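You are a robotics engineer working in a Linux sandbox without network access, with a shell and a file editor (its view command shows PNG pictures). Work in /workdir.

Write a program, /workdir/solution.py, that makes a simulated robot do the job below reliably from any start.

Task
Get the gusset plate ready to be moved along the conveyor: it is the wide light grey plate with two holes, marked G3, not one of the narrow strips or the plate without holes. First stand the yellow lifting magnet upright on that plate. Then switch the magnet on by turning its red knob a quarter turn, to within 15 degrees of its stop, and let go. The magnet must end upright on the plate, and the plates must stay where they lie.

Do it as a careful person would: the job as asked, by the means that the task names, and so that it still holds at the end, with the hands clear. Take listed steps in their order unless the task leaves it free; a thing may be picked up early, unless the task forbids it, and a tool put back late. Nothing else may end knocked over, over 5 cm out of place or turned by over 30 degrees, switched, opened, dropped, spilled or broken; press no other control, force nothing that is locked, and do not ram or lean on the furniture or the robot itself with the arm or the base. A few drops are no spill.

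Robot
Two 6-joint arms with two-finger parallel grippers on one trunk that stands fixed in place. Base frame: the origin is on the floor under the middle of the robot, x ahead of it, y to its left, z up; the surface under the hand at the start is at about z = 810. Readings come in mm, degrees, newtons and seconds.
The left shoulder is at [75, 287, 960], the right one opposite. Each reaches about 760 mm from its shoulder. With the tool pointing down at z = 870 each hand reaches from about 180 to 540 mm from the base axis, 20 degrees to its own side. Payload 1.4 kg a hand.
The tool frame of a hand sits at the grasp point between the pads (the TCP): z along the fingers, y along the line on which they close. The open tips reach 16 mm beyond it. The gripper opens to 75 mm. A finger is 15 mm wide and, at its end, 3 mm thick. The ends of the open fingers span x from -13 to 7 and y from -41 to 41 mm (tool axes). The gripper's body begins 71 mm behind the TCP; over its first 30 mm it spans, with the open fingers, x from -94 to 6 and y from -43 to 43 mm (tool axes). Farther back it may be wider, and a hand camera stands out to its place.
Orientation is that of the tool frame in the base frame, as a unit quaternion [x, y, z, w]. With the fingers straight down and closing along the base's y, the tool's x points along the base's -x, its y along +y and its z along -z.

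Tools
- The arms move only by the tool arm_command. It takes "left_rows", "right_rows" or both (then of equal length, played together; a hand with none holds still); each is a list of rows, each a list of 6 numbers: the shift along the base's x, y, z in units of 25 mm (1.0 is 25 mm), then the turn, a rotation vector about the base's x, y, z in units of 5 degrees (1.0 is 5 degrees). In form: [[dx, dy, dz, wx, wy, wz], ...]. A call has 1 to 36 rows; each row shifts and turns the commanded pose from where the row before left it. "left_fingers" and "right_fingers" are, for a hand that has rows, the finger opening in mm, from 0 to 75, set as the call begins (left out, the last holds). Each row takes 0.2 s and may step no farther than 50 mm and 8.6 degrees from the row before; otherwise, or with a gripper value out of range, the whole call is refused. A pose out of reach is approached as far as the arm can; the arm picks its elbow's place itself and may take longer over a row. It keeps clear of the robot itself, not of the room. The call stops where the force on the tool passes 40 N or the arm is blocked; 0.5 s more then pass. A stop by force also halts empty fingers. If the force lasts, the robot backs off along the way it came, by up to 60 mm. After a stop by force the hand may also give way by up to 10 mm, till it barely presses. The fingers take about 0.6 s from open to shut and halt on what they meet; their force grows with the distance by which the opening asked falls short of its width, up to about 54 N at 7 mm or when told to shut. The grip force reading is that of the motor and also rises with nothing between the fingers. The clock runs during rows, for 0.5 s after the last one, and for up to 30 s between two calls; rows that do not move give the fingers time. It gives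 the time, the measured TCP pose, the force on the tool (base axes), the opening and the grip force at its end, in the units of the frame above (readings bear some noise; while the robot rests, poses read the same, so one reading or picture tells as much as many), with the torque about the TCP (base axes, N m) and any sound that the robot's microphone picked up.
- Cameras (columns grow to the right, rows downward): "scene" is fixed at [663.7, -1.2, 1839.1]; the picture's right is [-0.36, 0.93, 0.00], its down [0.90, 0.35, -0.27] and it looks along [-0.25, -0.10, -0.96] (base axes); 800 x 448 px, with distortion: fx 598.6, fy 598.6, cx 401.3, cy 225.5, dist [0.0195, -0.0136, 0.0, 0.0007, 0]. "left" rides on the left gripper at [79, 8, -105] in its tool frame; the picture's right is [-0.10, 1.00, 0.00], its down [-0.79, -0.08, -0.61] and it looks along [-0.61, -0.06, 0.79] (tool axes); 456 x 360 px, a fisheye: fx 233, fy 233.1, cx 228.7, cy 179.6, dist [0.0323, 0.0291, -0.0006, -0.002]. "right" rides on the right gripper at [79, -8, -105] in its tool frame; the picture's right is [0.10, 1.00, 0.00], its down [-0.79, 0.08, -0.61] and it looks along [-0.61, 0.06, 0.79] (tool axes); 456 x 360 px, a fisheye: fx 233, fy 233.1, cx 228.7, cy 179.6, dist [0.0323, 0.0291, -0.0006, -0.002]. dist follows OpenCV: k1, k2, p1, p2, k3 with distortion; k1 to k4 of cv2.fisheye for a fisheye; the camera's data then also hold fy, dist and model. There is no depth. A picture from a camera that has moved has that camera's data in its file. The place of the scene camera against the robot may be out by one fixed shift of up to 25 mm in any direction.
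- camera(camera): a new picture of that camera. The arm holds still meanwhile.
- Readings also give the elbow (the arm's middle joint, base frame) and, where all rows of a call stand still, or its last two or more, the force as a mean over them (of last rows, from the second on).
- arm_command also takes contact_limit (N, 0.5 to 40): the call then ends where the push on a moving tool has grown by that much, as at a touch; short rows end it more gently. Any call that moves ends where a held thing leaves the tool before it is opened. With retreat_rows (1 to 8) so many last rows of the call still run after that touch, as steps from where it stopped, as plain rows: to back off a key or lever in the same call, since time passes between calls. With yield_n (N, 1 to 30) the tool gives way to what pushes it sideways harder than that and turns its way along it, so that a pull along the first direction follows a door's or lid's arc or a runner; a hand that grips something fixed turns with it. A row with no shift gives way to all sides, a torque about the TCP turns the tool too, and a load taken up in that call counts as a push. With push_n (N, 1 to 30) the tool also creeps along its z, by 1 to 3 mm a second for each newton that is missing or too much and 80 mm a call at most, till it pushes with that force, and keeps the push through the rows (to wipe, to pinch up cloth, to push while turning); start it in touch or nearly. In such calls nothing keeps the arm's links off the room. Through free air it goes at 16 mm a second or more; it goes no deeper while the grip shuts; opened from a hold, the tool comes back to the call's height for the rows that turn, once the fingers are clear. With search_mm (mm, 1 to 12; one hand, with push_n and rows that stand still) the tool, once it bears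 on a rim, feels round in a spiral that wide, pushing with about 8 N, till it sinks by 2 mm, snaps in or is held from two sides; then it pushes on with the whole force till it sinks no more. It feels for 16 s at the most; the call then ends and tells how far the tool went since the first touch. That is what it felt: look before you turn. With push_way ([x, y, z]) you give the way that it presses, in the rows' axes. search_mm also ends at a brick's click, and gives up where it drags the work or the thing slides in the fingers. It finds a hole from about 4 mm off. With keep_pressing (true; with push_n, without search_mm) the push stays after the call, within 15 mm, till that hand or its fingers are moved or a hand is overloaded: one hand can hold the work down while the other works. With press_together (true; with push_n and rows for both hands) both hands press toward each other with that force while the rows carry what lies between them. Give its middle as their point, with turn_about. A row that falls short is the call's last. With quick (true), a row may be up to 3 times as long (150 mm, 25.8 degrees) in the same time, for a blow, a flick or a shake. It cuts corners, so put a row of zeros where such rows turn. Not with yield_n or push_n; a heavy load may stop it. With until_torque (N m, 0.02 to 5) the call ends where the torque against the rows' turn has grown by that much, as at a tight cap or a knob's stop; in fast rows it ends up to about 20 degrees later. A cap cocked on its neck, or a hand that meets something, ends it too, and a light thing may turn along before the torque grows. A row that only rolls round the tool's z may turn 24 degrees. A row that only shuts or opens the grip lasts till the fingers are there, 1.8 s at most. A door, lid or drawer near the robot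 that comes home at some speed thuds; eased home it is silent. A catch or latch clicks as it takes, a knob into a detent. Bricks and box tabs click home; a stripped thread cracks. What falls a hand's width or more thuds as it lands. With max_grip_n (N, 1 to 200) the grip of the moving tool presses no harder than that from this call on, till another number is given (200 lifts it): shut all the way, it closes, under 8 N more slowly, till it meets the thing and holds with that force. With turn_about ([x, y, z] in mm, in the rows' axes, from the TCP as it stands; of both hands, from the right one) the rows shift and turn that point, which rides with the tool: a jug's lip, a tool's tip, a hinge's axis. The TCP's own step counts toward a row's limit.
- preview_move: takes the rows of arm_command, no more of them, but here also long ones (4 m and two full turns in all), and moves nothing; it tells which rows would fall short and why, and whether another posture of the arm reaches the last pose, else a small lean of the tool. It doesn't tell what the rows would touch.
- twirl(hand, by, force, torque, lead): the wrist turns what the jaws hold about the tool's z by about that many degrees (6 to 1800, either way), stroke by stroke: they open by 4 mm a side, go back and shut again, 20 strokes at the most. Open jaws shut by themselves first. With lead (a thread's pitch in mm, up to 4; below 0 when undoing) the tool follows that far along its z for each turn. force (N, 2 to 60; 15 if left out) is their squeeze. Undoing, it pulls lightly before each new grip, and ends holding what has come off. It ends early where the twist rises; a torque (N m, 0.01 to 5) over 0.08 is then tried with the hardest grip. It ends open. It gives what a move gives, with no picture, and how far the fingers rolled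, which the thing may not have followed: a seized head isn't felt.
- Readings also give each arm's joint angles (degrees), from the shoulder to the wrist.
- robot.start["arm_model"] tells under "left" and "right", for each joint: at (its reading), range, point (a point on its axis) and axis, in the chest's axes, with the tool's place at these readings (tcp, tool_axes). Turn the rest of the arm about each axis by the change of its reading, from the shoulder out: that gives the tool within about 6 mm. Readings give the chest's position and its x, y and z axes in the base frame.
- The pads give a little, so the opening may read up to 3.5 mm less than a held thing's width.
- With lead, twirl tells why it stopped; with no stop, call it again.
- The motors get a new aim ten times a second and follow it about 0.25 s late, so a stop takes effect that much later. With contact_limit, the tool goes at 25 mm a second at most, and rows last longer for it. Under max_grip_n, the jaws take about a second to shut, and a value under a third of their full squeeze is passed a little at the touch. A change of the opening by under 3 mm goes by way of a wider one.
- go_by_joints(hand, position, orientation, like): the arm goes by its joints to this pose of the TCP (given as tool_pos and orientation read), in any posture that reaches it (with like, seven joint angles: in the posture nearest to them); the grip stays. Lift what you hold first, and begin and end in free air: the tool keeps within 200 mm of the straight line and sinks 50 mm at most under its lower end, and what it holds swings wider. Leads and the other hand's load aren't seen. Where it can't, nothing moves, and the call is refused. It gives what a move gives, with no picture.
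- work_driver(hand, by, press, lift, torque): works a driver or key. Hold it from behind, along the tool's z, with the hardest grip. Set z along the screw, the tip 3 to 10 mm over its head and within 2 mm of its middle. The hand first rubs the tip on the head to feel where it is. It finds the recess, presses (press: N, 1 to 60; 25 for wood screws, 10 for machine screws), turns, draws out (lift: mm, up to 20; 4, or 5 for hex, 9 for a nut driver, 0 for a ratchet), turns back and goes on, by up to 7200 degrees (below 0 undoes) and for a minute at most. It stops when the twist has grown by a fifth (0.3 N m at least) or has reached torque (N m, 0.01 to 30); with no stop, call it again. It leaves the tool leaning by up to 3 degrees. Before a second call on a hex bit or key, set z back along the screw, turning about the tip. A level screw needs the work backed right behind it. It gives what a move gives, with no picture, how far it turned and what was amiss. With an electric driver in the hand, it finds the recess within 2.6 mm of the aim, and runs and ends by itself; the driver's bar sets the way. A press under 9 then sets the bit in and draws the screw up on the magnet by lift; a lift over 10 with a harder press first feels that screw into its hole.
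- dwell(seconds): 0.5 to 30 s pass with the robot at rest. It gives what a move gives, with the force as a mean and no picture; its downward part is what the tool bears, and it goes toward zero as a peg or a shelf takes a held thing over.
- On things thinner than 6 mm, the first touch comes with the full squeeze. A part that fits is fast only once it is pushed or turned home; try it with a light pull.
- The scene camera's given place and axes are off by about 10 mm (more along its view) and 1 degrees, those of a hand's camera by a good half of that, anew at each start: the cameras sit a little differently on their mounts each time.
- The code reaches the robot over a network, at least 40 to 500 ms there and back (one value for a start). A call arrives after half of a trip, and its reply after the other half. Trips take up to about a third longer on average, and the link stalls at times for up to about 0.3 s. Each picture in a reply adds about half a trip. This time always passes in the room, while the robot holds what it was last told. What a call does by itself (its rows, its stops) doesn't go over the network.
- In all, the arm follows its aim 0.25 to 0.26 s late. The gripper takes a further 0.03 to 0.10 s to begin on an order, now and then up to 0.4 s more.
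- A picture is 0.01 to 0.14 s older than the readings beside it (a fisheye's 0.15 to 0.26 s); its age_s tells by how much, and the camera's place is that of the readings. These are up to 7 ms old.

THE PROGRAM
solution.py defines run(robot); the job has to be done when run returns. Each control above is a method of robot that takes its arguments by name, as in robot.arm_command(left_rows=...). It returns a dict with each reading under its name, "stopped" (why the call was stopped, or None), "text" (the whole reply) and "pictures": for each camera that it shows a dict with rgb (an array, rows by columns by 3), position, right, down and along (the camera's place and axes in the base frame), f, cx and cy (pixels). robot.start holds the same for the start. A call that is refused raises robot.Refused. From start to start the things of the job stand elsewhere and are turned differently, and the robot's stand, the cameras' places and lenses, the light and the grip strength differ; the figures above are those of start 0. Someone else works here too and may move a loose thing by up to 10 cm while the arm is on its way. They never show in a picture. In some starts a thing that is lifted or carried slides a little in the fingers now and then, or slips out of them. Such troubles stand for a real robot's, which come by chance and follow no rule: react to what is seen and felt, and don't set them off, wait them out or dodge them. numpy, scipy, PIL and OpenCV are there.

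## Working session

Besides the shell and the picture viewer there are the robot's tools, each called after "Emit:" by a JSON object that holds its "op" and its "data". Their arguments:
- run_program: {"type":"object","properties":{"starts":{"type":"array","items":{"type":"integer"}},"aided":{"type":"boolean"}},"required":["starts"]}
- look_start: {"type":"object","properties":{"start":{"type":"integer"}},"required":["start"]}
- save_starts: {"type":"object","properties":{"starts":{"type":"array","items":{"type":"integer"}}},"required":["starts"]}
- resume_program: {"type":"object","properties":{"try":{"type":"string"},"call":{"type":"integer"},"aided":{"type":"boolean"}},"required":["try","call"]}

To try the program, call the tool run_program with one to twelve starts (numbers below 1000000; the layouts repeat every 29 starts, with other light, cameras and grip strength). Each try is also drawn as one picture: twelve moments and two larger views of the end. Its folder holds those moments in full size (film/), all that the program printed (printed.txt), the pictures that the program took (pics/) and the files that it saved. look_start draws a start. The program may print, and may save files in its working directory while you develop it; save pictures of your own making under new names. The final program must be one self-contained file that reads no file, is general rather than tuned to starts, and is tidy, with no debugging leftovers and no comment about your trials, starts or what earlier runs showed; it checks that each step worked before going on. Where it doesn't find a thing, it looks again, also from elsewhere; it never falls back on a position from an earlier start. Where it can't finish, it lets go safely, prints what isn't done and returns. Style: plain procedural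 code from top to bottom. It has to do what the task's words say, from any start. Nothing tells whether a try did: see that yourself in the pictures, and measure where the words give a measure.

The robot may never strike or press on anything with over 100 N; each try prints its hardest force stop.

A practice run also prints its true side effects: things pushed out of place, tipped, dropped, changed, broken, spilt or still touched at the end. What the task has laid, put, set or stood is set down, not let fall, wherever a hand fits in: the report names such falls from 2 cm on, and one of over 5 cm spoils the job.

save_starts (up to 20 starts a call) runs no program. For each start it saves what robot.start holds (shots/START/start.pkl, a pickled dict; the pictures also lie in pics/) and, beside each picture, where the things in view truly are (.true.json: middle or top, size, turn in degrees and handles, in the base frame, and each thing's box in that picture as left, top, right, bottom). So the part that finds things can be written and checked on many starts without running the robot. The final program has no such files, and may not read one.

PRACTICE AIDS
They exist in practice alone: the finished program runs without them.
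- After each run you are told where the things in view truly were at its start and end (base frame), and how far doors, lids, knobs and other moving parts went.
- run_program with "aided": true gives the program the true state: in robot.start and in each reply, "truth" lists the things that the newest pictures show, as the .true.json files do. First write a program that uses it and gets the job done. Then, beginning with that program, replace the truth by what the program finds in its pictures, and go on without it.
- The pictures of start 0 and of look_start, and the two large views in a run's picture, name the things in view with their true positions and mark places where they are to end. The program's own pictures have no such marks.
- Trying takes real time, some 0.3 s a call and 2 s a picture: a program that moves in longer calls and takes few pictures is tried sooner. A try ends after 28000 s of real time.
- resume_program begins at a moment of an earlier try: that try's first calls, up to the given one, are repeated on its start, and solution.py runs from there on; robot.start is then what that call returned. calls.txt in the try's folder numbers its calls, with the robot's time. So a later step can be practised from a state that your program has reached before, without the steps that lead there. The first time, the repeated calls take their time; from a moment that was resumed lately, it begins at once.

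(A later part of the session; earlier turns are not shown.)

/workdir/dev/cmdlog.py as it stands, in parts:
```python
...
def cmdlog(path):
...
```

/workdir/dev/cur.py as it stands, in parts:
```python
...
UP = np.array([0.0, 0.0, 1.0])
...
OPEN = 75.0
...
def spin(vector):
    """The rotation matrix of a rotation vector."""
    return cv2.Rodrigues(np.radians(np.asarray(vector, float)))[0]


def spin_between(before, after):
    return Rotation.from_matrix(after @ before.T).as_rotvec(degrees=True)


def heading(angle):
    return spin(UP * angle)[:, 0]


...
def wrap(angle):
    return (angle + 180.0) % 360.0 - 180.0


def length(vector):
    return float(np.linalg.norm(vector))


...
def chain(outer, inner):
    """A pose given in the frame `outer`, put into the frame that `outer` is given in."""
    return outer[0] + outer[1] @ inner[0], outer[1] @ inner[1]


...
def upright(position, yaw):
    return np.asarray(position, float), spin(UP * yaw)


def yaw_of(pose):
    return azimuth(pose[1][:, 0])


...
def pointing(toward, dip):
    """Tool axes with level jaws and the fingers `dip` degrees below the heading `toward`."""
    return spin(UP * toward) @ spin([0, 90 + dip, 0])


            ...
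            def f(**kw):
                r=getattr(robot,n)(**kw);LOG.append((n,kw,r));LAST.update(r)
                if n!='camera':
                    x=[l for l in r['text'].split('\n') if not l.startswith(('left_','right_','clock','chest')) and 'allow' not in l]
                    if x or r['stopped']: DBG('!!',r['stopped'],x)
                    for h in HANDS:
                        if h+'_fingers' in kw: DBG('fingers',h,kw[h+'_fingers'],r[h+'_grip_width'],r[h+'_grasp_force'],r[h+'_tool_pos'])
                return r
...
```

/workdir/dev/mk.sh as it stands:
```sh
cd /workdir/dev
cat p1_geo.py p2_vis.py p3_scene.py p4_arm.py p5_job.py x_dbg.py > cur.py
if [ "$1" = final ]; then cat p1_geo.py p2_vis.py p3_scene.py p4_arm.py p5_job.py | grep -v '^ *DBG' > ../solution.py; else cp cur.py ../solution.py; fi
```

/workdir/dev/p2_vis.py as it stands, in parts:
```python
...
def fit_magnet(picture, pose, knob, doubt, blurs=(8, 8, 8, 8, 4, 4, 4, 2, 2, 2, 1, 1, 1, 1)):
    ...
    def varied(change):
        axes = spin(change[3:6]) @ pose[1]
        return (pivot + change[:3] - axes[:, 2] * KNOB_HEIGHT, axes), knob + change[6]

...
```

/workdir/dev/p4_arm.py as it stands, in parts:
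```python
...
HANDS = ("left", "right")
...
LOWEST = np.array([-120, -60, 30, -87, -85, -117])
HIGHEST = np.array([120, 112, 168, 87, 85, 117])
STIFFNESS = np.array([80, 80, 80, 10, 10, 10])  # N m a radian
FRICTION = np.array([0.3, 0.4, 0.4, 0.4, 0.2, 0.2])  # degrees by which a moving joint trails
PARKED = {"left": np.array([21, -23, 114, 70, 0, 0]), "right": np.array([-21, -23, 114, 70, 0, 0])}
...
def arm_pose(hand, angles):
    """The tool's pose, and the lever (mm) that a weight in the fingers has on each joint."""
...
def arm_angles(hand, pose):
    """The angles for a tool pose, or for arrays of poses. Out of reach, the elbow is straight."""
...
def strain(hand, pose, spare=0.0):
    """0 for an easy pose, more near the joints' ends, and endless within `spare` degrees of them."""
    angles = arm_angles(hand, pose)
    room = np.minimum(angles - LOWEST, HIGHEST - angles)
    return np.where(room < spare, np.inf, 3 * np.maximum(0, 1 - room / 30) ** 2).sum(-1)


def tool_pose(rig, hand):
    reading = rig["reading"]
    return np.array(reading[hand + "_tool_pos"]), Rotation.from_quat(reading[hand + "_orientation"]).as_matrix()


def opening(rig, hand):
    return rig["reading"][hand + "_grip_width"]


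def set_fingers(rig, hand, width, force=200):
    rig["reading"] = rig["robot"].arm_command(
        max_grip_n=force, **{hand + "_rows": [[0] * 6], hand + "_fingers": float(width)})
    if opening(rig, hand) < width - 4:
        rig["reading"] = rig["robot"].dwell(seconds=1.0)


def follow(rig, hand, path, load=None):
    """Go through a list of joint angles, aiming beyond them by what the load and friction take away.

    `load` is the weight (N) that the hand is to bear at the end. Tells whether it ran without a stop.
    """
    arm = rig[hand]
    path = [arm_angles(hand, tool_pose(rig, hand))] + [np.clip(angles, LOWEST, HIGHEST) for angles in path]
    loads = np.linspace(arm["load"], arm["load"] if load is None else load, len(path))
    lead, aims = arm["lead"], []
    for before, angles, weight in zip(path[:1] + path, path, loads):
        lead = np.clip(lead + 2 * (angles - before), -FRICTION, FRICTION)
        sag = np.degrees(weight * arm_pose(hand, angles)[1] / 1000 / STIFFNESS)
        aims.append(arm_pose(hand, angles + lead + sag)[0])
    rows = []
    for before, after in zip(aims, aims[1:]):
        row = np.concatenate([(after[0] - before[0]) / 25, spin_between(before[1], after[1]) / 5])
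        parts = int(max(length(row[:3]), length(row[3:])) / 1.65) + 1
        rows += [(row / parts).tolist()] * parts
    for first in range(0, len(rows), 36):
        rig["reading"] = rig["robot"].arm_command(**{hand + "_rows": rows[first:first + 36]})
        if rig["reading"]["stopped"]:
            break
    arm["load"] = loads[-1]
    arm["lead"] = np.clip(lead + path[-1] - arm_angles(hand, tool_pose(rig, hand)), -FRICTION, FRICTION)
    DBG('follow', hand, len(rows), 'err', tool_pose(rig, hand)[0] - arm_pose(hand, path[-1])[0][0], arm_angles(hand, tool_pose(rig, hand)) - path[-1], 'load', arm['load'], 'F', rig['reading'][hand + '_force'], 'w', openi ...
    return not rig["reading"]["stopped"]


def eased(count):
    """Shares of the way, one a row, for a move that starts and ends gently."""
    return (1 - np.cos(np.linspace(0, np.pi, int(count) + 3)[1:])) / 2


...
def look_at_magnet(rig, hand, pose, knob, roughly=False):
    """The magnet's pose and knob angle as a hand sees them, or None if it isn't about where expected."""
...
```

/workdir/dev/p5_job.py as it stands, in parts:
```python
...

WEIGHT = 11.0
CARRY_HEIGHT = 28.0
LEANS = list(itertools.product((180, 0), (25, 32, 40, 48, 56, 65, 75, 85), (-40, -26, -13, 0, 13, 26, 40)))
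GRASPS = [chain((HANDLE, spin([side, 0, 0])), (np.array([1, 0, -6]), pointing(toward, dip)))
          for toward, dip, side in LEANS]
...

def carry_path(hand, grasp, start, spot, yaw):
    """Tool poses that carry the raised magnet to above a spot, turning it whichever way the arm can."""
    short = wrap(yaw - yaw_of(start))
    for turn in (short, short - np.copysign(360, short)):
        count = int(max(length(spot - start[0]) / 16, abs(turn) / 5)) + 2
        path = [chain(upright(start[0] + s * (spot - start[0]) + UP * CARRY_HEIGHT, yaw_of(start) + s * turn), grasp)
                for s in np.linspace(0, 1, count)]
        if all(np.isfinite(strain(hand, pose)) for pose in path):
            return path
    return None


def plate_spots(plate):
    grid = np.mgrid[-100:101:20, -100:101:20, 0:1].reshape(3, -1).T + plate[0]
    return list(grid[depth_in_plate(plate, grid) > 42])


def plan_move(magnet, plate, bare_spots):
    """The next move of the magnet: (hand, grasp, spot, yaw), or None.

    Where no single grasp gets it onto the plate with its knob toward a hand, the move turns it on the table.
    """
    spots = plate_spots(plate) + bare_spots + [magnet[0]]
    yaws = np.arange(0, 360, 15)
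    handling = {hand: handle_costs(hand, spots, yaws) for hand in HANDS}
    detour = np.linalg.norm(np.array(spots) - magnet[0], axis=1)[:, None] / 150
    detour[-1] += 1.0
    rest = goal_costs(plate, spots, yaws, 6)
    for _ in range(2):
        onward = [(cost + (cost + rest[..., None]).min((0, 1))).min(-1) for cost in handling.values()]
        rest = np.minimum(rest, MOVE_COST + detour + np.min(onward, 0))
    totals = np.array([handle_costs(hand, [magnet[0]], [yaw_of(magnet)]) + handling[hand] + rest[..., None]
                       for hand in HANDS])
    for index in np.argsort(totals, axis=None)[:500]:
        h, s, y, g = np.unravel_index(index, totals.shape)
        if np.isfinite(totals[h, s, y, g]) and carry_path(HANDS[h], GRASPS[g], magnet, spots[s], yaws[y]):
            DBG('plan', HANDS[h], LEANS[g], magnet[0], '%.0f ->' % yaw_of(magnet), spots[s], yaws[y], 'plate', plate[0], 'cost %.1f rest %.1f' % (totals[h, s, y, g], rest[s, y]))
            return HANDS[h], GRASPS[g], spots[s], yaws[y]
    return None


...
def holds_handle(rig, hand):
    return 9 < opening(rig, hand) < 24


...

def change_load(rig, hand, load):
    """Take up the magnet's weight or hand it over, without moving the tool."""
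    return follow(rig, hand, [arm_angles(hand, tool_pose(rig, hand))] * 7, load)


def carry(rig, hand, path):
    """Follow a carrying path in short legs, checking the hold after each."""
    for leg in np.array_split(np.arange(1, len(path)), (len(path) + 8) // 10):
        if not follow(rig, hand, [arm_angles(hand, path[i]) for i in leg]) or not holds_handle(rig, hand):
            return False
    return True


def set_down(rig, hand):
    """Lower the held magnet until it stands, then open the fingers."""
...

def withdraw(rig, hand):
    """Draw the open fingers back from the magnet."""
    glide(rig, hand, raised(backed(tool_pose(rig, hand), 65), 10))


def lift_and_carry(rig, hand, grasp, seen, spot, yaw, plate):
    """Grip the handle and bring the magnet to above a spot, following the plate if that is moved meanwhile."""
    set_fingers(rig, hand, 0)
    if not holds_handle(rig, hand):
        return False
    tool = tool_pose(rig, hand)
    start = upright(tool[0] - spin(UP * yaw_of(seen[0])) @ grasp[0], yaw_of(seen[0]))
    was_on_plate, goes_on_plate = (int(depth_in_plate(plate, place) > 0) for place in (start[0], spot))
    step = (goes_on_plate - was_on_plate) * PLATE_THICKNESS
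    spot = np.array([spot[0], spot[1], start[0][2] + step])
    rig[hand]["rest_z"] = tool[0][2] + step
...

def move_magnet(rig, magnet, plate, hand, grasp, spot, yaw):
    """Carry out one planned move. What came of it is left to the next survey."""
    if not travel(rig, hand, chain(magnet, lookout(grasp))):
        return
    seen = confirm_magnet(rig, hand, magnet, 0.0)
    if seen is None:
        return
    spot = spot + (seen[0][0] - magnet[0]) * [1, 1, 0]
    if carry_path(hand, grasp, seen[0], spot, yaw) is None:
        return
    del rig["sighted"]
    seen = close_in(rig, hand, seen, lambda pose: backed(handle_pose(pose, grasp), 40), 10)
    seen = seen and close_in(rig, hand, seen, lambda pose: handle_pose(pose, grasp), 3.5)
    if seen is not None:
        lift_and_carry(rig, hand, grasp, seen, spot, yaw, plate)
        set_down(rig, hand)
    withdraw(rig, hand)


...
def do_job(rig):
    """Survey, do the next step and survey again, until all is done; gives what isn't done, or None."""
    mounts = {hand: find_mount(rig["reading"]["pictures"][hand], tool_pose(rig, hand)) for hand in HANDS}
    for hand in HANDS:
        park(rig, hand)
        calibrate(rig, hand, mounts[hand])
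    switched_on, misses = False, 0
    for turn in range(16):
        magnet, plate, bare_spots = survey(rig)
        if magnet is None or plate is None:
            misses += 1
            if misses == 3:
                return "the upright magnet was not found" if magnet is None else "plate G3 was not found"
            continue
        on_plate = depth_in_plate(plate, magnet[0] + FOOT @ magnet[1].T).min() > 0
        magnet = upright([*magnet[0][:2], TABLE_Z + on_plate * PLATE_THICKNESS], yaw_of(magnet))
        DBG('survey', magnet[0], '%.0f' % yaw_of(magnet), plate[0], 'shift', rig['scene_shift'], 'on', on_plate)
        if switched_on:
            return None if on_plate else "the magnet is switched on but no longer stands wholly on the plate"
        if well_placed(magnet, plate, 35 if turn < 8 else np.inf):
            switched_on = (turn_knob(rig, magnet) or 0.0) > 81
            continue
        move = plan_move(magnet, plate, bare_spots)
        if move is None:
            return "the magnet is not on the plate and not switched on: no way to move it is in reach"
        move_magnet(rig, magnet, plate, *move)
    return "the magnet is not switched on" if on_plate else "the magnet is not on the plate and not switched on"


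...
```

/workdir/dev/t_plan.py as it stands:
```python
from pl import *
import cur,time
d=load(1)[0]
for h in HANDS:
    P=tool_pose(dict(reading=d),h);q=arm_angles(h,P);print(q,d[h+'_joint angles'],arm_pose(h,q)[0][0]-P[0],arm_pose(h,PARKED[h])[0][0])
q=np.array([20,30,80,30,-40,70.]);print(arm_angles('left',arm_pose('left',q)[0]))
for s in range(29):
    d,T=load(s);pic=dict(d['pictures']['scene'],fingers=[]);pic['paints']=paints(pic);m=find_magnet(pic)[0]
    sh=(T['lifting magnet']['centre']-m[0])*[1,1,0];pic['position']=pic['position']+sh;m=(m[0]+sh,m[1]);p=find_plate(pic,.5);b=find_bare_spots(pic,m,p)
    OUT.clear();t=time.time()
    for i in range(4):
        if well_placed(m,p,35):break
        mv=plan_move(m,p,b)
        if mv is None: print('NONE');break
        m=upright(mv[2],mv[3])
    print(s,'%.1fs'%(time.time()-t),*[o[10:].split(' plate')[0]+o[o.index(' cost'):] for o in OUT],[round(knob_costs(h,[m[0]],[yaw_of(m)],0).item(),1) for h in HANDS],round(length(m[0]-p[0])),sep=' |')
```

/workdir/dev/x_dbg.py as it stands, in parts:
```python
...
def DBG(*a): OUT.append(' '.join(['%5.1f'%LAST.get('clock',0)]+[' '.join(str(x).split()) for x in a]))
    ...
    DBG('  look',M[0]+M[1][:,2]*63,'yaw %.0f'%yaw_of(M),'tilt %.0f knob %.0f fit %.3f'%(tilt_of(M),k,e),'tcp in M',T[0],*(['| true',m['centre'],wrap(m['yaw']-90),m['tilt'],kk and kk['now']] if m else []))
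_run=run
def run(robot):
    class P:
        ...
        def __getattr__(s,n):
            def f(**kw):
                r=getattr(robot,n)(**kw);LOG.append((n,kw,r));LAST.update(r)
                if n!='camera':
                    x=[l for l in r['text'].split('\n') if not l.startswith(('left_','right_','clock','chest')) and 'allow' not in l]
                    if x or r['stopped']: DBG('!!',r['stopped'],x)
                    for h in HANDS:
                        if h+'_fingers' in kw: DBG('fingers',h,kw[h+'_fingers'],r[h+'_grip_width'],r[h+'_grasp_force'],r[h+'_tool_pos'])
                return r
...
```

```bash
cd /workdir/dev && cat > fric.py <<'E'
from cmdlog import *
K=np.array([80,80,80,10,10,10.])
free=[];load=[]
for p in sorted(glob.glob('../runs/00[67]_start*')):
    E=cmdlog(p);clean={h:True for h in HANDS};z0=0
    for i,e in enumerate(E):
        h=e['h'];q=arm_angles(h,e['m']);dq=arm_angles(h,e['cmd'])-q;mv=q-arm_angles(h,e['pm'])
        if e['stopped'] or 'out of reach' in e['text']: clean[h]=False
        if not clean[h]: continue
        if e['w']>55:
            z0=e['m'][0][2]
            if e['n']>1: free.append((p[8:]+h[0],dq,mv,q))
        elif 9<e['w']<20 and e['m'][0][2]-z0>17: 
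            lv=np.degrees(arm_pose(h,q)[1]/1000/K)
            print(p[8:],e['t'],h[0],'rise %.0f'%(e['m'][0][2]-z0),'res',dq-12*lv,'mv',mv,'sag',12*lv)
for k in sorted(set(f[0] for f in free)):
    F=[f for f in free if f[0]==k];D=np.array([f[1] for f in F]);M=np.array([f[2] for f in F])
    if len(F)<10: continue
    up=np.array([np.mean(D[M[:,j]>1,j]) for j in range(6)]);dn=np.array([np.mean(D[M[:,j]<-1,j]) for j in range(6)])
    print(k,len(F),'bias',(up+dn)/2,'fric',(up-dn)/2,'sd',np.std(D-np.where(M>0,up,dn),0,where=abs(M)>1))
E
python fric.py 2>/dev/null
```

```text
006_start0 29.0 l rise 21 res [ 0.  -1.4 -1.  -0.7 -0.2 -0.2] mv [ 0.1 -0.4 -1.1 -1.7 -0.1 -0.2] sag [-0.  -3.7 -2.8 -5.2 -1.9 -0. ]
006_start0 31.7 l rise 33 res [-0.1  0.4 -1.  -0.3  0.7  0.1] mv [ -5.8  -1.7   0.8  -4.9  23.  -32. ] sag [-0.  -3.8 -3.  -6.5  0.7  0.2]
006_start0 33.8 l rise 32 res [-0.1  1.2 -2.6  1.2  1.8  0.1] mv [ -4.    8.5 -12.6  10.8  19.9 -34.1] sag [-0.  -3.9 -2.8 -5.1  2.8  0.1]
006_start0 73.6 r rise 22 res [ 0.2  0.6 -1.1  0.2 -0.1 -0.1] mv [ 0.3  0.4 -5.9  9.   0.6 -0. ] sag [ 0.  -4.1 -2.7 -4.3 -2.3 -0.1]
006_start0 75.1 r rise 30 res [-0.2 -0.4  1.  -1.3 -0.7 -0.4] mv [-0.1  1.3 -3.1 -0.8 -0.1  0.2] sag [ 0.  -4.2 -2.8 -5.  -2.2 -0. ]
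006_start0 78.2 r rise 18 res [-0.  -1.6  0.4 -1.3 -0.1 -0.5] mv [-15.1 -11.3  20.8 -12.4   7.1 -13.2] sag [ 0.  -3.9 -2.9 -5.5 -1.4 -0. ]
006_start0 80.6 r rise 28 res [ 0.1 -0.5 -1.3 -1.4  0.4 -0.1] mv [-16.8  -3.7   3.6  -3.    9.4 -14.4] sag [ 0.  -3.9 -2.9 -6.2 -0.4  0. ]
006_start0 82.9 r rise 43 res [-0.1  0.6 -1.3 -0.3  0.8 -0.1] mv [-15.6   6.3 -12.    3.3   9.1 -12.4] sag [-0.  -4.2 -3.  -6.8  0.6  0.1]
007_start16 27.8 l rise 18 res [ 0.  -1.6 -1.  -1.7 -0.4 -0.1] mv [ 0.3 -0.1 -0.7 -2.1 -0.1 -0.2] sag [-0.  -3.6 -2.8 -5.3 -1.7 -0. ]
007_start16 29.0 l rise 25 res [-0.1 -1.5 -1.  -2.3 -0.5  0.1] mv [-0.3 -0.7 -0.1 -0.4 -0.4  0.2] sag [-0.  -3.6 -2.9 -5.7 -1.8 -0. ]
007_start16 31.6 l rise 32 res [-0.2  0.3 -1.2 -1.2  1.4 -0.2] mv [-11.    3.8  -6.1  -1.5  23.5 -30.2] sag [-0.  -3.9 -3.  -6.5  0.9  0.2]
007_start16 33.6 l rise 36 res [-0.2  0.3 -0.7 -0.8  2.  -0.6] mv [ -7.8  16.5 -27.   18.1  19.6 -33.9] sag [-0.  -4.2 -2.8 -4.8  3.1  0.2]
007_start17 142.8 r rise 25 res [ 0.3 -0.6 -0.5 -1.9 -1.6 -0.5] mv [-0.2 -0.1 -0.4 -2.7 -1.  -0.1] sag [  0.   -4.5  -3.4 -10.2  -3.2  -0. ]
007_start2 28.1 l rise 24 res [ 0.1 -0.5 -0.9 -1.   0.1  0.5] mv [ 0.2  0.  -1.5 -3.1  0.1  0.8] sag [-0.  -4.4 -3.1 -7.4  4.3 -0.6]
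007_start2 136.0 r rise 25 res [-0.2  0.3 -0.2  0.3  1.  -0.1] mv [-0.1  1.4 -4.5 -0.7 -0.3 -0.3] sag [ 0.  -4.6 -3.  -6.9  3.2 -0.7]
007_start2 139.0 r rise 19 res [-1.5 -1.5  0.9  1.2 -2.5 -0.3] mv [-10.1 -12.3  23.5 -21.1 -15.2  24.5] sag [ 0.  -4.5 -3.3 -8.8  1.1 -0.6]
007_start2 141.6 r rise 37 res [-0.3  0.5 -0.5  0.   0.2  0.4] mv [-12.5   6.  -13.5   6.4 -23.   17.9] sag [ 0.  -4.7 -3.2 -8.6 -1.8 -0.9]
007_start3 31.4 l rise 23 res [-0.3 -0.9 -1.  -1.1  0.9 -0. ] mv [ 0.  -0.1 -1.5 -2.5  0.1 -0.6] sag [-0.  -4.3 -3.2 -8.1 -2.1  1.2]
007_start3 34.3 l rise 39 res [-0.2  1.2 -1.7  0.3  1.3  0.1] mv [-15.1  -2.9   3.1  -8.3  36.7 -37.2] sag [-0.  -4.3 -3.2 -8.4  2.9  1.5]
007_start3 37.1 l rise 34 res [-0.3  0.9 -1.8 -0.1  1.9 -0.3] mv [-10.   21.  -35.5  30.4  27.4 -46.9] sag [-0.  -4.3 -2.5 -3.1  6.   1.5]
007_start3 75.5 r rise 21 res [-0.1  0.7 -1.1  0.8  0.4 -0.3] mv [-0.1  0.3 -5.7  8.4  0.1 -0.3] sag [ 0.  -4.5 -3.  -6.4 -0.7  0.6]
007_start3 76.9 r rise 26 res [ 0.   0.4 -0.3 -0.3 -0.1  0. ] mv [ 0.1  0.7 -1.2 -2.   0.1 -0. ] sag [ 0.  -4.6 -3.  -7.1 -0.7  0.6]
007_start3 82.0 r rise 48 res [ 0.   0.5 -0.3 -0.1  0.5  0.3] mv [-11.9   0.2  -6.4   3.2   5.2  -6.4] sag [ 0.  -4.6 -3.1 -7.8  0.5  0.7]
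007_start5 25.7 l rise 19 res [-0.1 -1.3 -1.  -1.7  0.6 -0.3] mv [ 0.1 -0.1 -1.6 -0.7  0.5 -0.1] sag [-0.  -4.1 -3.  -7.1 -5.3 -0.1]
007_start5 26.7 l rise 27 res [-0.3 -1.7 -0.2 -1.7 -0.5 -0.1] mv [-0.  -0.2 -0.1 -2.6 -0.  -0.8] sag [-0.  -4.2 -3.1 -7.7 -5.1 -0. ]
006_start0r 26 bias [ 0.1 -0.1 -0.   0.1 -0.   0. ] fric [0.1 0.4 0.5 0.5 0.3 0.3] sd [0.2 0.3 0.4 0.2 0.2 0.2]
007_start20l 11 bias [-0.1  0.3 -0.2 -0.2  0.2 -0.1] fric [ 0.2  0.4  0.1 -0.1  0.5  0. ] sd [0.1 0.3 0.3 0.3 0.1 0.2]
007_start20r 10 bias [-0.2  0.7 -0.7  0.2  0.5 -0.3] fric [ 0.2  0.6  0.4 -0.1  0.3  0.4] sd [0.1 0.3 0.6 0.6 0.1 0.1]
007_start3r 23 bias [ 0.   0.2 -0.1 -0.1 -0.1  0.1] fric [0.2 0.6 0.4 0.4 0.4 0.1] sd [0.2 0.4 0.5 0.4 0.1 0.2]
```

```bash
cd /workdir/dev && python - <<'E'
import re
s=open('p4_arm.py').read()
a=s.index('def follow(');b=s.index('def eased(')
s=s[:a]+'''def follow(rig, hand, path, loads=None):
    """Go through a list of joint angles, aiming beyond them by what the load and friction take away.

    `loads` are the weights (N) that the hand bears along the path. Tells whether the hand got to the end.
    """
    path = [arm_angles(hand, tool_pose(rig, hand))] + [np.clip(angles, LOWEST, HIGHEST) for angles in path]
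    loads = np.zeros(len(path)) if loads is None else [0.0, *loads]
    lead, aims = rig[hand]["lead"], []
    for before, angles, load in zip(path[:1] + path, path, loads):
        friction = FRICTION * (1 + load / 10)
        lead = np.clip(lead + 2 * (angles - before), -friction, friction)
        sag = np.degrees(load * arm_pose(hand, angles)[1] / 1000 / STIFFNESS)
        aims.append(arm_pose(hand, angles + lead + sag)[0])
    rows = []
    for before, after in zip(aims, aims[1:]):
        row = np.concatenate([(after[0] - before[0]) / 25, spin_between(before[1], after[1]) / 5])
        parts = int(max(length(row[:3]) / 1.95, length(row[3:]) / 1.7)) + 1
        rows += [(row / parts).tolist()] * parts
    for first in range(0, len(rows), 36):
        rig["reading"] = rig["robot"].arm_command(**{hand + "_rows": rows[first:first + 36]})
        if rig["reading"]["stopped"]:
            break
    reached = tool_pose(rig, hand)
    rig[hand]["lead"] = np.clip(lead + path[-1] - arm_angles(hand, reached), -FRICTION, FRICTION)
    DBG('follow', hand, len(rows), 'err', reached[0] - arm_pose(hand, path[-1])[0][0], arm_angles(hand, reached) - path[-1], 'load', max(loads), 'F', rig['reading'][hand + '_force'], 'w', opening(rig, hand))
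    return not rig["reading"]["stopped"] and length(reached[0] - arm_pose(hand, path[-1])[0][0]) < 35


'''+s[b:]
s=s.replace("FRICTION = np.array([0.3, 0.4, 0.4, 0.4, 0.2, 0.2])","FRICTION = np.array([0.2, 0.45, 0.4, 0.4, 0.3, 0.2])")
open('p4_arm.py','w').write(s)

s=open('p2_vis.py').read()
s=s.replace("axes), knob + change[6]","axes), (knob + change[6] + 45) % 180 - 45")
open('p2_vis.py','w').write(s)

s=open('p5_job.py').read()
s=s.replace("WEIGHT = 11.0\nCARRY_HEIGHT = 28.0\n",'''WEIGHT = 13.0  # N
CARRY_HEIGHT = 34.0
CARRY_ROWS = np.arange(1, 37)
CARRY_WAY = np.interp(CARRY_ROWS, [7, 9, 25, 27], [0, 0.06, 0.94, 1])
CARRY_RISE = np.interp(CARRY_ROWS, [4, 7, 27, 31], [0, CARRY_HEIGHT, CARRY_HEIGHT, 0])
CARRY_LOAD = np.interp(CARRY_ROWS, [0, 4, 31, 32, 36], [0, WEIGHT, WEIGHT, 0.9 * WEIGHT, 0])
WIDEST_TURN = 130
''')
s=s.replace("(np.array([1, 0, -6]), pointing(toward, dip)))","(-heading(toward) * 7 - UP * 7, pointing(toward, dip)))")
a=s.index('def carry_path(');b=s.index('def plate_spots(')
s=s[:a]+'''def carry_path(hand, grasp, start, spot, yaw):
    """Joint angles that lift the magnet, carry it and stand it on a spot, or None if out of reach."""
    turn = wrap(yaw - yaw_of(start))
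    path = [chain(upright(start[0] + way * (spot - start[0]) + UP * rise, yaw_of(start) + way * turn), grasp)
            for way, rise in zip(CARRY_WAY, CARRY_RISE)]
    if all(np.isfinite(strain(hand, pose)) for pose in path):
        return [arm_angles(hand, pose) for pose in path]
    return None


'''+s[b:]
s=s.replace('''                       for hand in HANDS])
    for index''','''                       for hand in HANDS])
    totals[:, :, np.abs(wrap(yaws - yaw_of(magnet))) > WIDEST_TURN] = np.inf
    for index''')
a=s.index('def change_load(');b=s.index('def withdraw(')
s=s[:a]+s[b:]
a=s.index('def lift_and_carry(');b=s.index('def move_magnet(')
s=s[:a]+'''def carry(rig, hand, grasp, magnet, spot, yaw, step):
    """Grip the handle and, in one smooth move, stand the magnet on a spot that lies `step` mm higher."""
    set_fingers(rig, hand, 0)
    start = upright(tool_pose(rig, hand)[0] - spin(UP * yaw_of(magnet)) @ grasp[0], yaw_of(magnet))
    path = carry_path(hand, grasp, start, np.array([spot[0], spot[1], start[0][2] + step]), yaw)
    if path is not None and holds_handle(rig, hand):
        follow(rig, hand, path, CARRY_LOAD)
        DBG_HELD(rig, hand, upright([spot[0], spot[1], start[0][2] + step], yaw))
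        if not holds_handle(rig, hand):
            print("The magnet slipped out of the fingers; looking for it again.")
    set_fingers(rig, hand, OPEN)


'''+s[b:]
s=s.replace("def move_magnet(rig, magnet, plate, hand","def move_magnet(rig, magnet, hand")
s=s.replace("move_magnet(rig, magnet, plate, *move)","move_magnet(rig, magnet, *move)")
s=s.replace('''        lift_and_carry(rig, hand, grasp, seen, spot, yaw, plate)
        set_down(rig, hand)
''','''        carry(rig, hand, grasp, seen[0], spot, yaw, spot[2] - magnet[0][2])
''')
open('p5_job.py','w').write(s)

s=open('x_dbg.py').read()
s=s.replace("_run=run\n","def DBG_HELD(rig,h,M):\n    DBG('aimed',M[0],'%.0f'%yaw_of(M))\n    if holds_handle(rig,h): look_at_magnet(rig,h,M,0)\n_run=run\n")
s=s.replace("'clock','chest'))","'clock','chest','stops so far'))")
open('x_dbg.py','w').write(s)
E
sh mk.sh; python t_plan.py | cut -c1-250
```

```text
[-9.   4.6 89.4 86.9 -0.4 -8.9] [9.0, 4.6, 0.0, 89.3, 86.9, 89.7, 8.9] [-0.  0.  0.] [ 246.2  371.5 1017.2]
[-0.3 26.7 93.3 59.7  0.2 -0.3] [-0.3, 26.7, 0.0, 93.3, 59.7, 89.8, -0.2] [-0.  0. -0.] [ 246.2 -371.5 1017.2]
[ 20.  30.  80.  30. -40.  70.]
0 |1.3s | left (180, 56, 0) [420. 21. 820.] 112 -> [420. 20. 820.] 180 cost 3.7 rest 3.6 | right (180, 56, 0) [420. 20. 820.] 180 -> [ 560.6 -347.8 826. ] 180 cost 0.1 rest 0.0 |[inf, 0.0] |0
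1 |0.5s | left (180, 32, 0) [505. 146. 820.] 155 -> [ 577.6 -136.3 826. ] 135 cost 2.5 rest 0.0 |[0.0, inf] |0
2 |1.2s | left (0, 40, -13) [529. 36. 820.] 30 -> [510. 20. 820.] 285 cost 7.1 rest 5.4 | right (180, 56, 26) [510. 20. 820.] -75 -> [ 622.1 -284.3 826. ] 195 cost 1.7 rest 0.0 |[inf, 0.0] |0
3 |1.0s | left (180, 56, -26) [549. 111. 820.] 88 -> [510. 50. 820.] 165 cost 6.5 rest 4.7 | right (180, 48, -13) [510. 50. 820.] 165 -> [ 599.2 -193.9 826. ] 180 cost 0.7 rest 0.0 |[inf, 0.0] |0
4 |0.6s | right (180, 56, -26) [419. 94. 820.] 158 -> [ 515. -255.3 826. ] 180 cost 1.7 rest 0.0 |[inf, 0.0] |0
5 |0.5s | left (180, 32, 0) [533. 120. 820.] 114 -> [ 566.4 -142.7 826. ] 135 cost 2.1 rest 0.0 |[0.0, inf] |0
6 |1.1s | left (180, 65, -13) [425. 121. 820.] 76 -> [450. 80. 820.] 165 cost 6.2 rest 4.5 | right (180, 56, -13) [450. 80. 820.] 165 -> [ 584.9 -198.4 826. ] 195 cost 0.7 rest 0.0 |[inf, 0.0] |0
7 |0.8s | left (180, 56, 0) [360. 42. 820.] 131 -> [390. 50. 820.] 180 cost 4.0 rest 4.0 | right (180, 48, 0) [390. 50. 820.] 180 -> [ 527.7 -274.7 826. ] 180 cost 0.3 rest 0.0 |[inf, 0.0] |0
8 |1.0s | left (180, 56, 0) [432. 124. 820.] 137 -> [450. 110. 820.] 195 cost 4.0 rest 4.0 | right (180, 48, 0) [450. 110. 820.] -165 -> [ 620.4 -154.5 826. ] 195 cost 0.3 rest 0.0 |[inf, 0.0] |0
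9 |1.1s | left (180, 56, 0) [465. 177. 820.] 123 -> [450. 110. 820.] 195 cost 4.4 rest 4.3 | right (180, 48, 0) [450. 110. 820.] -165 -> [ 554.2 -279.7 826. ] 180 cost 0.3 rest 0.0 |[inf, 0.0] |0
10 |0.9s | left (180, 48, -13) [480. 39. 820.] 90 -> [510. 20. 820.] 180 cost 4.7 rest 4.0 | right (180, 48, 0) [510. 20. 820.] 180 -> [ 631.3 -249.5 826. ] 180 cost 0.3 rest 0.0 |[inf, 0.0] |0
11 |1.1s | left (180, 56, 0) [545. 134. 820.] 140 -> [480. 80. 820.] 195 cost 4.5 rest 4.3 | right (180, 48, 0) [480. 80. 820.] -165 -> [ 556.2 -223. 826. ] 195 cost 0.3 rest 0.0 |[inf, 0.0] |0
12 |1.0s | left (0, 40, 0) [543. 219. 820.] 44 -> [510. 80. 820.] 285 cost 7.6 rest 6.4 | right (180, 48, 26) [510. 80. 820.] -75 -> [ 658. -184.8 826. ] 210 cost 1.9 rest 0.0 |[inf, 0.0] |0
13 |0.9s | left (180, 48, 0) [473. 207. 820.] 114 -> [510. 50. 820.] 195 cost 5.5 rest 4.8 | right (180, 48, 0) [510. 50. 820.] -165 -> [ 605.7 -244.8 826. ] 195 cost 0.3 rest 0.0 |[inf, 0.0] |0
14 |1.0s | left (180, 56, 0) [432. 187. 820.] 132 -> [450. 110. 820.] 195 cost 4.4 rest 4.3 | right (180, 48, 0) [450. 110. 820.] -165 -> [ 521.7 -223.4 826. ] 195 cost 0.3 rest 0.0 |[inf, 0.0] |0
15 |0.9s | left (0, 56, -13) [367. 129. 820.] 39 -> [420. 20. 820.] 285 cost 7.2 rest 4.9 | right (180, 56, 13) [420. 20. 820.] -75 -> [ 584.3 -162.8 826. ] 210 cost 0.6 rest 0.0 |[inf, 0.0] |0
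16 |1.0s | left (180, 56, 0) [489. 183. 820.] 137 -> [510. 110. 820.] 195 cost 5.0 rest 5.0 | right (180, 40, 0) [510. 110. 820.] -165 -> [ 680.7 -218.6 826. ] 180 cost 1.0 rest 0.0 |[inf, 0.0] |0
17 |1.0s | left (180, 48, -26) [484. -58. 820.] 75 -> [510. -10. 820.] 165 cost 7.4 rest 5.4 | right (180, 32, 0) [510. -10. 820.] 165 -> [ 718. -234.9 826. ] 180 cost 1.5 rest 0.0 |[inf, 0.0] |0
18 |1.0s | left (180, 48, 0) [431. 149. 820.] 106 -> [420. 110. 820.] 195 cost 4.6 rest 4.0 | right (180, 48, 0) [420. 110. 820.] -165 -> [ 543.6 -291.6 826. ] 195 cost 0.2 rest 0.0 |[inf, 0.0] |0
19 |1.2s | left (180, 56, -26) [480. 65. 820.] 71 -> [480. 50. 820.] 165 cost 6.5 rest 4.1 | right (180, 56, -13) [480. 50. 820.] 165 -> [ 563.3 -185.1 826. ] 180 cost 0.5 rest 0.0 |[inf, 0.0] |0
20 |1.2s | left (0, 40, -13) [543. 176. 820.] 52 -> [510. 50. 820.] 285 cost 10.4 rest 7.5 | right (180, 32, 26) [510. 50. 820.] -75 -> [ 709.2 -163.2 826. ] 195 cost 3.2 rest 0.0 |[inf, 0.0] |0
21 |1.2s | left (0, 48, 0) [516. 178. 820.] 32 -> [450. 80. 820.] 285 cost 5.7 rest 5.1 | right (180, 48, 13) [450. 80. 820.] -75 -> [ 591.4 -230.8 826. ] 195 cost 0.8 rest 0.0 |[inf, 0.0] |0
22 |1.0s | left (180, 56, -13) [466. 75. 820.] 85 -> [450. 80. 820.] 180 cost 4.8 rest 4.0 | right (180, 48, 0) [450. 80. 820.] 180 -> [ 507.9 -253.5 826. ] 180 cost 0.4 rest 0.0 |[inf, 0.0] |0
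23 |1.1s | left (180, 48, -13) [515. 95. 820.] 89 -> [480. 50. 820.] 180 cost 5.3 rest 4.1 | right (180, 48, 0) [480. 50. 820.] 180 -> [ 575.3 -257.7 826. ] 195 cost 0.3 rest 0.0 |[inf, 0.0] |0
24 |1.1s | left (180, 56, -13) [469. 112. 820.] 85 -> [450. 110. 820.] 180 cost 5.4 rest 4.4 | right (180, 40, 0) [450. 110. 820.] 180 -> [ 659.1 -244.4 826. ] 165 cost 0.8 rest 0.0 |[inf, 0.0] |0
25 |1.1s | left (0, 48, 0) [500. 188. 820.] 29 -> [450. 80. 820.] 285 cost 5.7 rest 5.1 | right (180, 48, 13) [450. 80. 820.] -75 -> [ 525.6 -266.9 826. ] 180 cost 0.8 rest 0.0 |[inf, 0.0] |0
26 |1.2s | left (180, 56, 0) [444. 167. 820.] 139 -> [450. 110. 820.] 195 cost 4.3 rest 4.2 | right (180, 48, 0) [450. 110. 820.] -165 -> [ 598.5 -164.4 826. ] 225 cost 0.3 rest 0.0 |[inf, 0.0] |0
27 |1.0s | left (180, 56, -13) [421. 150. 820.] 92 -> [450. 80. 820.] 180 cost 5.2 rest 4.3 | right (180, 48, 0) [450. 80. 820.] 180 -> [ 540.3 -242.8 826. ] 195 cost 0.3 rest 0.0 |[inf, 0.0] |0
28 |0.9s | left (180, 48, 0) [433. 102. 820.] 103 -> [450. 80. 820.] 195 cost 4.3 rest 3.9 | right (180, 48, 0) [450. 80. 820.] -165 -> [ 549.4 -226.2 826. ] 225 cost 0.2 rest 0.0 |[inf, 0.0] |0
```

Emit:
{"op": "run_program", "data": {"starts": [1,2,4,5,12,16,17,20], "aided": true}}

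```text
start 1: the program ran to its end; ended at 111 s after 72 calls; force stops 0; side effects: none; picture: runs/009_start1/film.png
truly, at the start (base frame, mm): lifting magnet middle [505.0, 146.0, 883.0], turned -116.0 degrees; two-hole gusset plate middle [577.0, -140.0, 823.0], turned -96.0 degrees; magnet knob middle [452.0, 171.0, 853.0], turned to 0.0 degrees (shut 0.0, open 90.0); narrow bright flat bar middle [674.0, 336.0, 823.0], turned 126.0 degrees
truly, at the end (base frame, mm): lifting magnet middle [562.0, -145.0, 889.0], turned -132.0 degrees; two-hole gusset plate middle [577.0, -140.0, 823.0], turned -96.0 degrees; magnet knob middle [519.0, -105.0, 859.0], turned to 90.0 degrees (shut 0.0, open 90.0)
truly, parts that move: magnet knob turns from 0 (shut) to 90 (open) degrees: 0 at the start, 0 to 90 on the way, 90 at the end
Done: the magnet stands on plate G3 and is switched on.

start 2: the program ran to its end; ended at 125 s after 76 calls; force stops 0; side effects: none; picture: runs/009_start2/film.png
truly, at the start (base frame, mm): lifting magnet middle [529.0, 36.0, 883.0], turned 119.0 degrees; two-hole gusset plate middle [618.0, -283.0, 823.0], turned 151.0 degrees; magnet knob middle [580.0, 64.0, 853.0], turned to -0.0 degrees (shut 0.0, open 90.0)
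truly, at the end (base frame, mm): lifting magnet middle [624.0, -273.0, 889.0], turned -62.0 degrees; two-hole gusset plate middle [618.0, -283.0, 823.0], turned 151.0 degrees; magnet knob middle [572.0, -300.0, 859.0], turned to 90.0 degrees (shut 0.0, open 90.0)
truly, parts that move: magnet knob turns from 0 (shut) to 90 (open) degrees: -0 at the start, -0 to 90 on the way, 90 at the end
Done: the magnet stands on plate G3 and is switched on.

start 4: the program ran to its end; ended at 119 s after 80 calls; force stops 0; side effects: none; picture: runs/009_start4/film.png
truly, at the start (base frame, mm): lifting magnet middle [419.0, 94.0, 883.0], turned -112.0 degrees; two-hole gusset plate middle [509.0, -248.0, 823.0], turned 3.0 degrees; magnet knob middle [364.0, 116.0, 853.0], turned to 0.0 degrees (shut 0.0, open 90.0); narrow bright flat bar middle [624.0, 286.0, 823.0], turned 126.0 degrees
truly, at the end (base frame, mm): lifting magnet middle [525.0, -224.0, 889.0], turned -79.0 degrees; two-hole gusset plate middle [509.0, -248.0, 823.0], turned 3.0 degrees; magnet knob middle [467.0, -234.0, 859.0], turned to 90.0 degrees (shut 0.0, open 90.0); narrow bright flat bar middle [624.0, 286.0, 823.0], turned 126.0 degrees
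truly, parts that move: magnet knob turns from 0 (shut) to 90 (open) degrees: 0 at the start, 0 to 90 on the way, 90 at the end
Done: the magnet stands on plate G3 and is switched on.

start 5: the program ran to its end; ended at 116 s after 66 calls; force stops 0; side effects: none; picture: runs/009_start5/film.png
truly, at the start (base frame, mm): lifting magnet middle [533.0, 120.0, 883.0], turned -156.0 degrees; two-hole gusset plate middle [566.0, -136.0, 823.0], turned 2.0 degrees; magnet knob middle [510.0, 174.0, 853.0], turned to 0.0 degrees (shut 0.0, open 90.0); narrow bright flat bar middle [674.0, 336.0, 823.0], turned 126.0 degrees
truly, at the end (base frame, mm): lifting magnet middle [564.0, -169.0, 889.0], turned -137.0 degrees; two-hole gusset plate middle [566.0, -136.0, 823.0], turned 2.0 degrees; magnet knob middle [524.0, -126.0, 859.0], turned to 90.0 degrees (shut 0.0, open 90.0)
truly, parts that move: magnet knob turns from 0 (shut) to 90 (open) degrees: 0 at the start, 0 to 90 on the way, 90 at the end
Done: the magnet stands on plate G3 and is switched on.

start 12: the program ran to its end; ended at 138 s after 86 calls; force stops 0; side effects: none; picture: runs/009_start12/film.png
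truly, at the start (base frame, mm): lifting magnet middle [543.0, 219.0, 883.0], turned 133.0 degrees; two-hole gusset plate middle [651.0, -179.0, 823.0], turned 115.0 degrees; magnet knob middle [585.0, 258.0, 853.0], turned to -0.0 degrees (shut 0.0, open 90.0); narrow bright flat bar middle [674.0, 386.0, 823.0], turned 126.0 degrees
truly, at the end (base frame, mm): lifting magnet middle [641.0, -179.0, 889.0], turned -61.0 degrees; two-hole gusset plate middle [651.0, -179.0, 823.0], turned 115.0 degrees; magnet knob middle [590.0, -208.0, 859.0], turned to 90.0 degrees (shut 0.0, open 90.0)
truly, parts that move: magnet knob turns from 0 (shut) to 90 (open) degrees: -0 at the start, -0 to 90 on the way, 90 at the end
Done: the magnet stands on plate G3 and is switched on.

start 16: the program ran to its end; ended at 150 s after 83 calls; force stops 0; side effects: none; picture: runs/009_start16/film.png
truly, at the start (base frame, mm): lifting magnet middle [489.0, 183.0, 883.0], turned -133.0 degrees; two-hole gusset plate middle [680.0, -207.0, 823.0], turned -95.0 degrees; magnet knob middle [447.0, 222.0, 853.0], turned to -0.0 degrees (shut 0.0, open 90.0); narrow bright flat bar middle [674.0, 286.0, 823.0], turned 126.0 degrees
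truly, at the end (base frame, mm): lifting magnet middle [701.0, -218.0, 889.0], turned -78.0 degrees; two-hole gusset plate middle [680.0, -207.0, 823.0], turned -96.0 degrees; magnet knob middle [644.0, -230.0, 859.0], turned to 90.0 degrees (shut 0.0, open 90.0)
truly, parts that move: magnet knob turns from 0 (shut) to 90 (open) degrees: -0 at the start, -0 to 90 on the way, 90 at the end
Done: the magnet stands on plate G3 and is switched on.

start 17: the program ran to its end; ended at 140 s after 90 calls; force stops 0; side effects: none; picture: runs/009_start17/film.png
truly, at the start (base frame, mm): lifting magnet middle [484.0, -58.0, 883.0], turned 165.0 degrees; two-hole gusset plate middle [719.0, -230.0, 823.0], turned -77.0 degrees; magnet knob middle [499.0, -1.0, 853.0], turned to -0.0 degrees (shut 0.0, open 90.0); narrow bright flat bar middle [674.0, 286.0, 823.0], turned 126.0 degrees
truly, at the end (base frame, mm): lifting magnet middle [724.0, -216.0, 889.0], turned -89.0 degrees; two-hole gusset plate middle [719.0, -230.0, 823.0], turned -77.0 degrees; magnet knob middle [665.0, -217.0, 859.0], turned to 90.0 degrees (shut 0.0, open 90.0)
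truly, parts that move: magnet knob turns from 0 (shut) to 90 (open) degrees: -0 at the start, -0 to 90 on the way, 90 at the end
Done: the magnet stands on plate G3 and is switched on.

start 20: the program ran to its end; ended at 174 s after 80 calls; force stops 0; side effects: none; picture: runs/009_start20/film.png
truly, at the start (base frame, mm): lifting magnet middle [543.0, 176.0, 883.0], turned 143.0 degrees; two-hole gusset plate middle [713.0, -161.0, 823.0], turned -91.0 degrees; magnet knob middle [578.0, 222.0, 853.0], turned to -0.0 degrees (shut 0.0, open 90.0); narrow bright flat bar middle [674.0, 336.0, 823.0], turned 126.0 degrees
truly, at the end (base frame, mm): lifting magnet middle [703.0, -161.0, 889.0], turned -76.0 degrees; two-hole gusset plate middle [713.0, -161.0, 823.0], turned -91.0 degrees; magnet knob middle [647.0, -176.0, 859.0], turned to 90.0 degrees (shut 0.0, open 90.0)
truly, parts that move: magnet knob turns from 0 (shut) to 90 (open) degrees: -0 at the start, -0 to 90 on the way, 90 at the end
The magnet slipped out of the fingers; looking for it again.
Done: the magnet stands on plate G3 and is switched on.
```

```bash
cd /workdir; for s in 1 2 4 5 12 16 17 20; do echo == $s; grep -B1 -A2 'aimed' runs/009_start$s/dbg.txt | grep -v '^--' | cut -c1-170; grep '!!' runs/009_start$s/dbg.txt | cut -c1-220; done
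```

```text
== 1
 31.9 follow left 36 err [ 0.5 -3.7 7.6] [-0.4 -0.5 0. -0.9 0.6 -0.2] load 13.0 F [5.2, -4.9, 3.6] w 15.9
 31.9 aimed [ 574.3 -136.9 813.2] 135
 31.9 look [ 570.9 -138. 878.1] yaw 135 tilt 2 knob 0 fit 0.002 tcp in M [ 4.7 -0.7 113.5] | true [563.0, -144.0, 889.0] 136.0 0 0.0
 33.7 fingers left 75.0 75.1 0.0 [569.1, -135.2, 922.5]
 98.4 !! None ['heard: click']
== 2
 35.8 follow left 36 err [-0.7 3.7 -5.6] [ 0.1 -0.2 1.2 -0.5 1. -0.4] load 13.0 F [2.0, -0.6, 1.4] w 15.4
 35.8 aimed [524.9 19.7 817.3] -75
 35.8 look [525.4 26.2 877.2] yaw -75 tilt 1 knob 0 fit 0.001 tcp in M [ -5. -2.9 105.7] | true [521.0, 29.0, 883.0] -74.0 0 0.0
 37.9 fingers left 75.0 74.6 0.1 [520.6, 29.3, 920.0]
 69.1 follow right 36 err [6.9 0.9 1.9] [-0. -0. 0.7 -2.8 0.1 0. ] load 13.0 F [7.9, 1.1, 3.4] w 16.1
 69.1 aimed [ 624.1 -268.8 830.5] -150
 69.1 look [ 628.6 -272.5 890.2] yaw -150 tilt 2 knob 1 fit 0.001 tcp in M [ 1.2 0.7 113.9] | true [624.0, -273.0, 889.0] -152.0 0 0.0
 71.2 fingers right 75.0 75.0 0.0 [627.1, -274.9, 941.3]
115.6 !! None ['heard: click']
== 4
 49.9 follow right 36 err [ 2.4 -3.3 -8. ] [-0.2 1. 0. -0.5 -0.7 -0.1] load 13.0 F [-0.5, 1.2, -2.6] w 15.5
 49.9 aimed [ 511. -218.7 846.5] -165
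 49.9 look [ 517.3 -219. 897.7] yaw -168 tilt 5 knob -2 fit 0.001 tcp in M [ 7.6 -0.3 113.3] | true [512.0, -224.0, 889.0] -167.0 0 0.0
 51.6 fingers right 75.0 75.2 0.0 [505.4, -219.4, 948.1]
109.8 !! None ['heard: click']
== 5
 29.6 follow left 36 err [ 0.8 -2.8 0.7] [-0.2 0.5 -0.7 -0.1 0.4 0.2] load 13.0 F [7.0, -5.2, 2.3] w 16.0
 29.6 aimed [ 564.2 -152.6 825.9] 135
 29.6 look [ 560.6 -154.1 887.7] yaw 135 tilt 1 knob 0 fit 0.002 tcp in M [ 3.3 -1.4 109.9] | true [557.0, -156.0, 889.0] 136.0 0 0.0
 32.2 fingers left 75.0 75.0 0.0 [559.9, -150.4, 934.2]
103.5 !! None ['heard: click']
== 12
 31.8 follow left 36 err [0.6 0.3 2.8] [ 0.1 -0.6 0.6 -0.7 -0.4 0.8] load 13.0 F [1.3, -0.2, 1.0] w 15.5
 31.8 aimed [503.5 111.9 821.8] -75
 31.8 look [503.4 110.2 886.9] yaw -76 tilt 2 knob 0 fit 0.001 tcp in M [ -7.1 1. 109. ] | true [503.0, 118.0, 883.0] -76.0 0 0.0
 33.8 fingers left 75.0 75.2 0.1 [502.3, 118.7, 932.8]
 64.9 follow right 36 err [-0.9 -3. -2.9] [-0.3 0.1 0.3 0.1 0.1 0. ] load 13.0 F [4.4, 0.6, 1.4] w 15.0
 64.9 aimed [ 648.6 -178. 820.2] -150
 64.9 look [ 645.5 -179.4 880.8] yaw -152 tilt 2 knob -1 fit 0.001 tcp in M [ 6.1 4.4 108.3] | true [641.0, -179.0, 889.0] -151.0 0 0.0
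 66.9 fingers right 75.0 74.9 0.0 [643.2, -187.2, 926.0]
128.2 !! None ['heard: click']
== 16
 31.9 follow left 36 err [ 4.9 -2. -1. ] [-0.1 0.2 0.4 -1.9 0.5 0.3] load 13.0 F [3.0, -2.2, 0.4] w 15.0
 31.9 aimed [520.7 90.5 809.2] -165
 31.9 look [524.9 88.2 875.3] yaw -165 tilt 1 knob -1 fit 0.001 tcp in M [ 7.2 -0.1 103.7] | true [522.0, 85.0, 883.0] -166.0 0 0.0
 34.0 fingers left 75.0 75.1 0.1 [514.7, 88.6, 914.2]
 70.7 follow right 36 err [ 1.7 -1. -3.4] [-0.2 0.4 0.1 -0.6 0.4 -0.1] load 13.0 F [2.7, 0.3, -0.4] w 15.6
 70.7 aimed [ 691. -215.5 827.4] -165
 70.7 look [ 694.1 -216.8 888.9] yaw -165 tilt 1 knob -0 fit 0.002 tcp in M [ 7.6 0.2 106.2] | true [689.0, -219.0, 889.0] -165.0 0 0.0
 73.4 fingers right 75.0 74.7 0.0 [685.9, -218.4, 931.6]
136.0 !! None ['heard: click']
== 17
 30.8 follow left 36 err [ 2.2 -1.8 0. ] [ 0.1 -0.2 0.5 -1.2 -0.3 -0.3] load 13.0 F [3.3, -2.0, 1.2] w 15.2
 30.8 aimed [511.5 -25.6 822.1] 165
 30.8 look [515.2 -30.6 886.4] yaw 165 tilt 3 knob -0 fit 0.001 tcp in M [ 7.7 -4.6 107.9] | true [515.0, -21.0, 883.0] 164.0 0 0.0
 32.9 fingers left 75.0 74.7 0.2 [508.2, -21.8, 930.8]
 60.5 follow right 36 err [7.5 2.2 3.4] [-0.1 0.8 -1. -1.6 0.9 -0.5] load 13.0 F [-13.5, -1.2, -1.5] w 15.5
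 60.5 aimed [ 719.2 -220.5 827.6] 180
 60.5 look [ 727.3 -215.6 895.6] yaw -179 tilt 2 knob -0 fit 0.007 tcp in M [ 6.2 1.5 106.7] | true [724.0, -216.0, 889.0] -179.0 0 0.0
 62.6 fingers right 75.0 74.4 0.0 [719.9, -217.4, 939.4]
129.6 !! None ['heard: click']
== 20
 33.5 follow left 36 err [ 2.8 -4.7 -3.9] [-0.4 1.1 -0.8 -0.7 0. -0.6] load 13.0 F [-2.0, -1.6, -0.9] w 15.0
 33.5 aimed [517.4 55.4 820.8] -75
 33.5 look [520.1 56.4 882.2] yaw -75 tilt 1 knob 0 fit 0.001 tcp in M [ -1.9 -2.8 105.9] | true [520.0, 60.0, 883.0] -76.0 0 0.0
 36.2 fingers left 75.0 74.5 0.1 [516.4, 56.3, 925.0]
 67.2 follow right 36 err [-76.8 137.5 170.6] [ 4.2 -22.6 18.1 -16.9 42.9 -24.9] load 13.0 F [0.7, -0.1, 0.0] w 0.1
 67.2 aimed [ 707.2 -157. 823.5] -165
 68.7 fingers right 75.0 74.5 0.1 [624.3, -24.0, 1102.8]
 70.7 follow right 6 err [-2.1 1.9 2.2] [ 0.2 -0.3 0.1 -0. 0.2 -0.4] load 0.0 F [5.0, 1.6, 1.7] w 74.5
103.4 follow right 36 err [ 1.7 -0.3 5. ] [-0.1 -0.5 0.4 -1. 0.3 0.1] load 13.0 F [3.1, 0.5, 1.7] w 15.8
103.4 aimed [ 709. -156.3 823.3] -165
103.4 look [ 706.6 -158.2 888.5] yaw -165 tilt 0 knob -0 fit 0.001 tcp in M [ 2.4 2.3 111.6] | true [703.0, -161.0, 889.0] -165.0 0 0.0
106.0 fingers right 75.0 75.0 0.0 [704.8, -161.8, 937.2]
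 67.2 !! stopped in row 17 (right hand): the held thing left the tool; the commanded pose is now the measured one ['stopped in row 17 (right hand): the held thing left the tool; the commanded pose is now the measured one
160.8 !! stopped in row 8 (right hand): the held thing left the tool; the commanded pose is now the measured one ['heard: click', 'stopped in row 8 (right hand): the held thing left the tool; the commanded pose is now th
```

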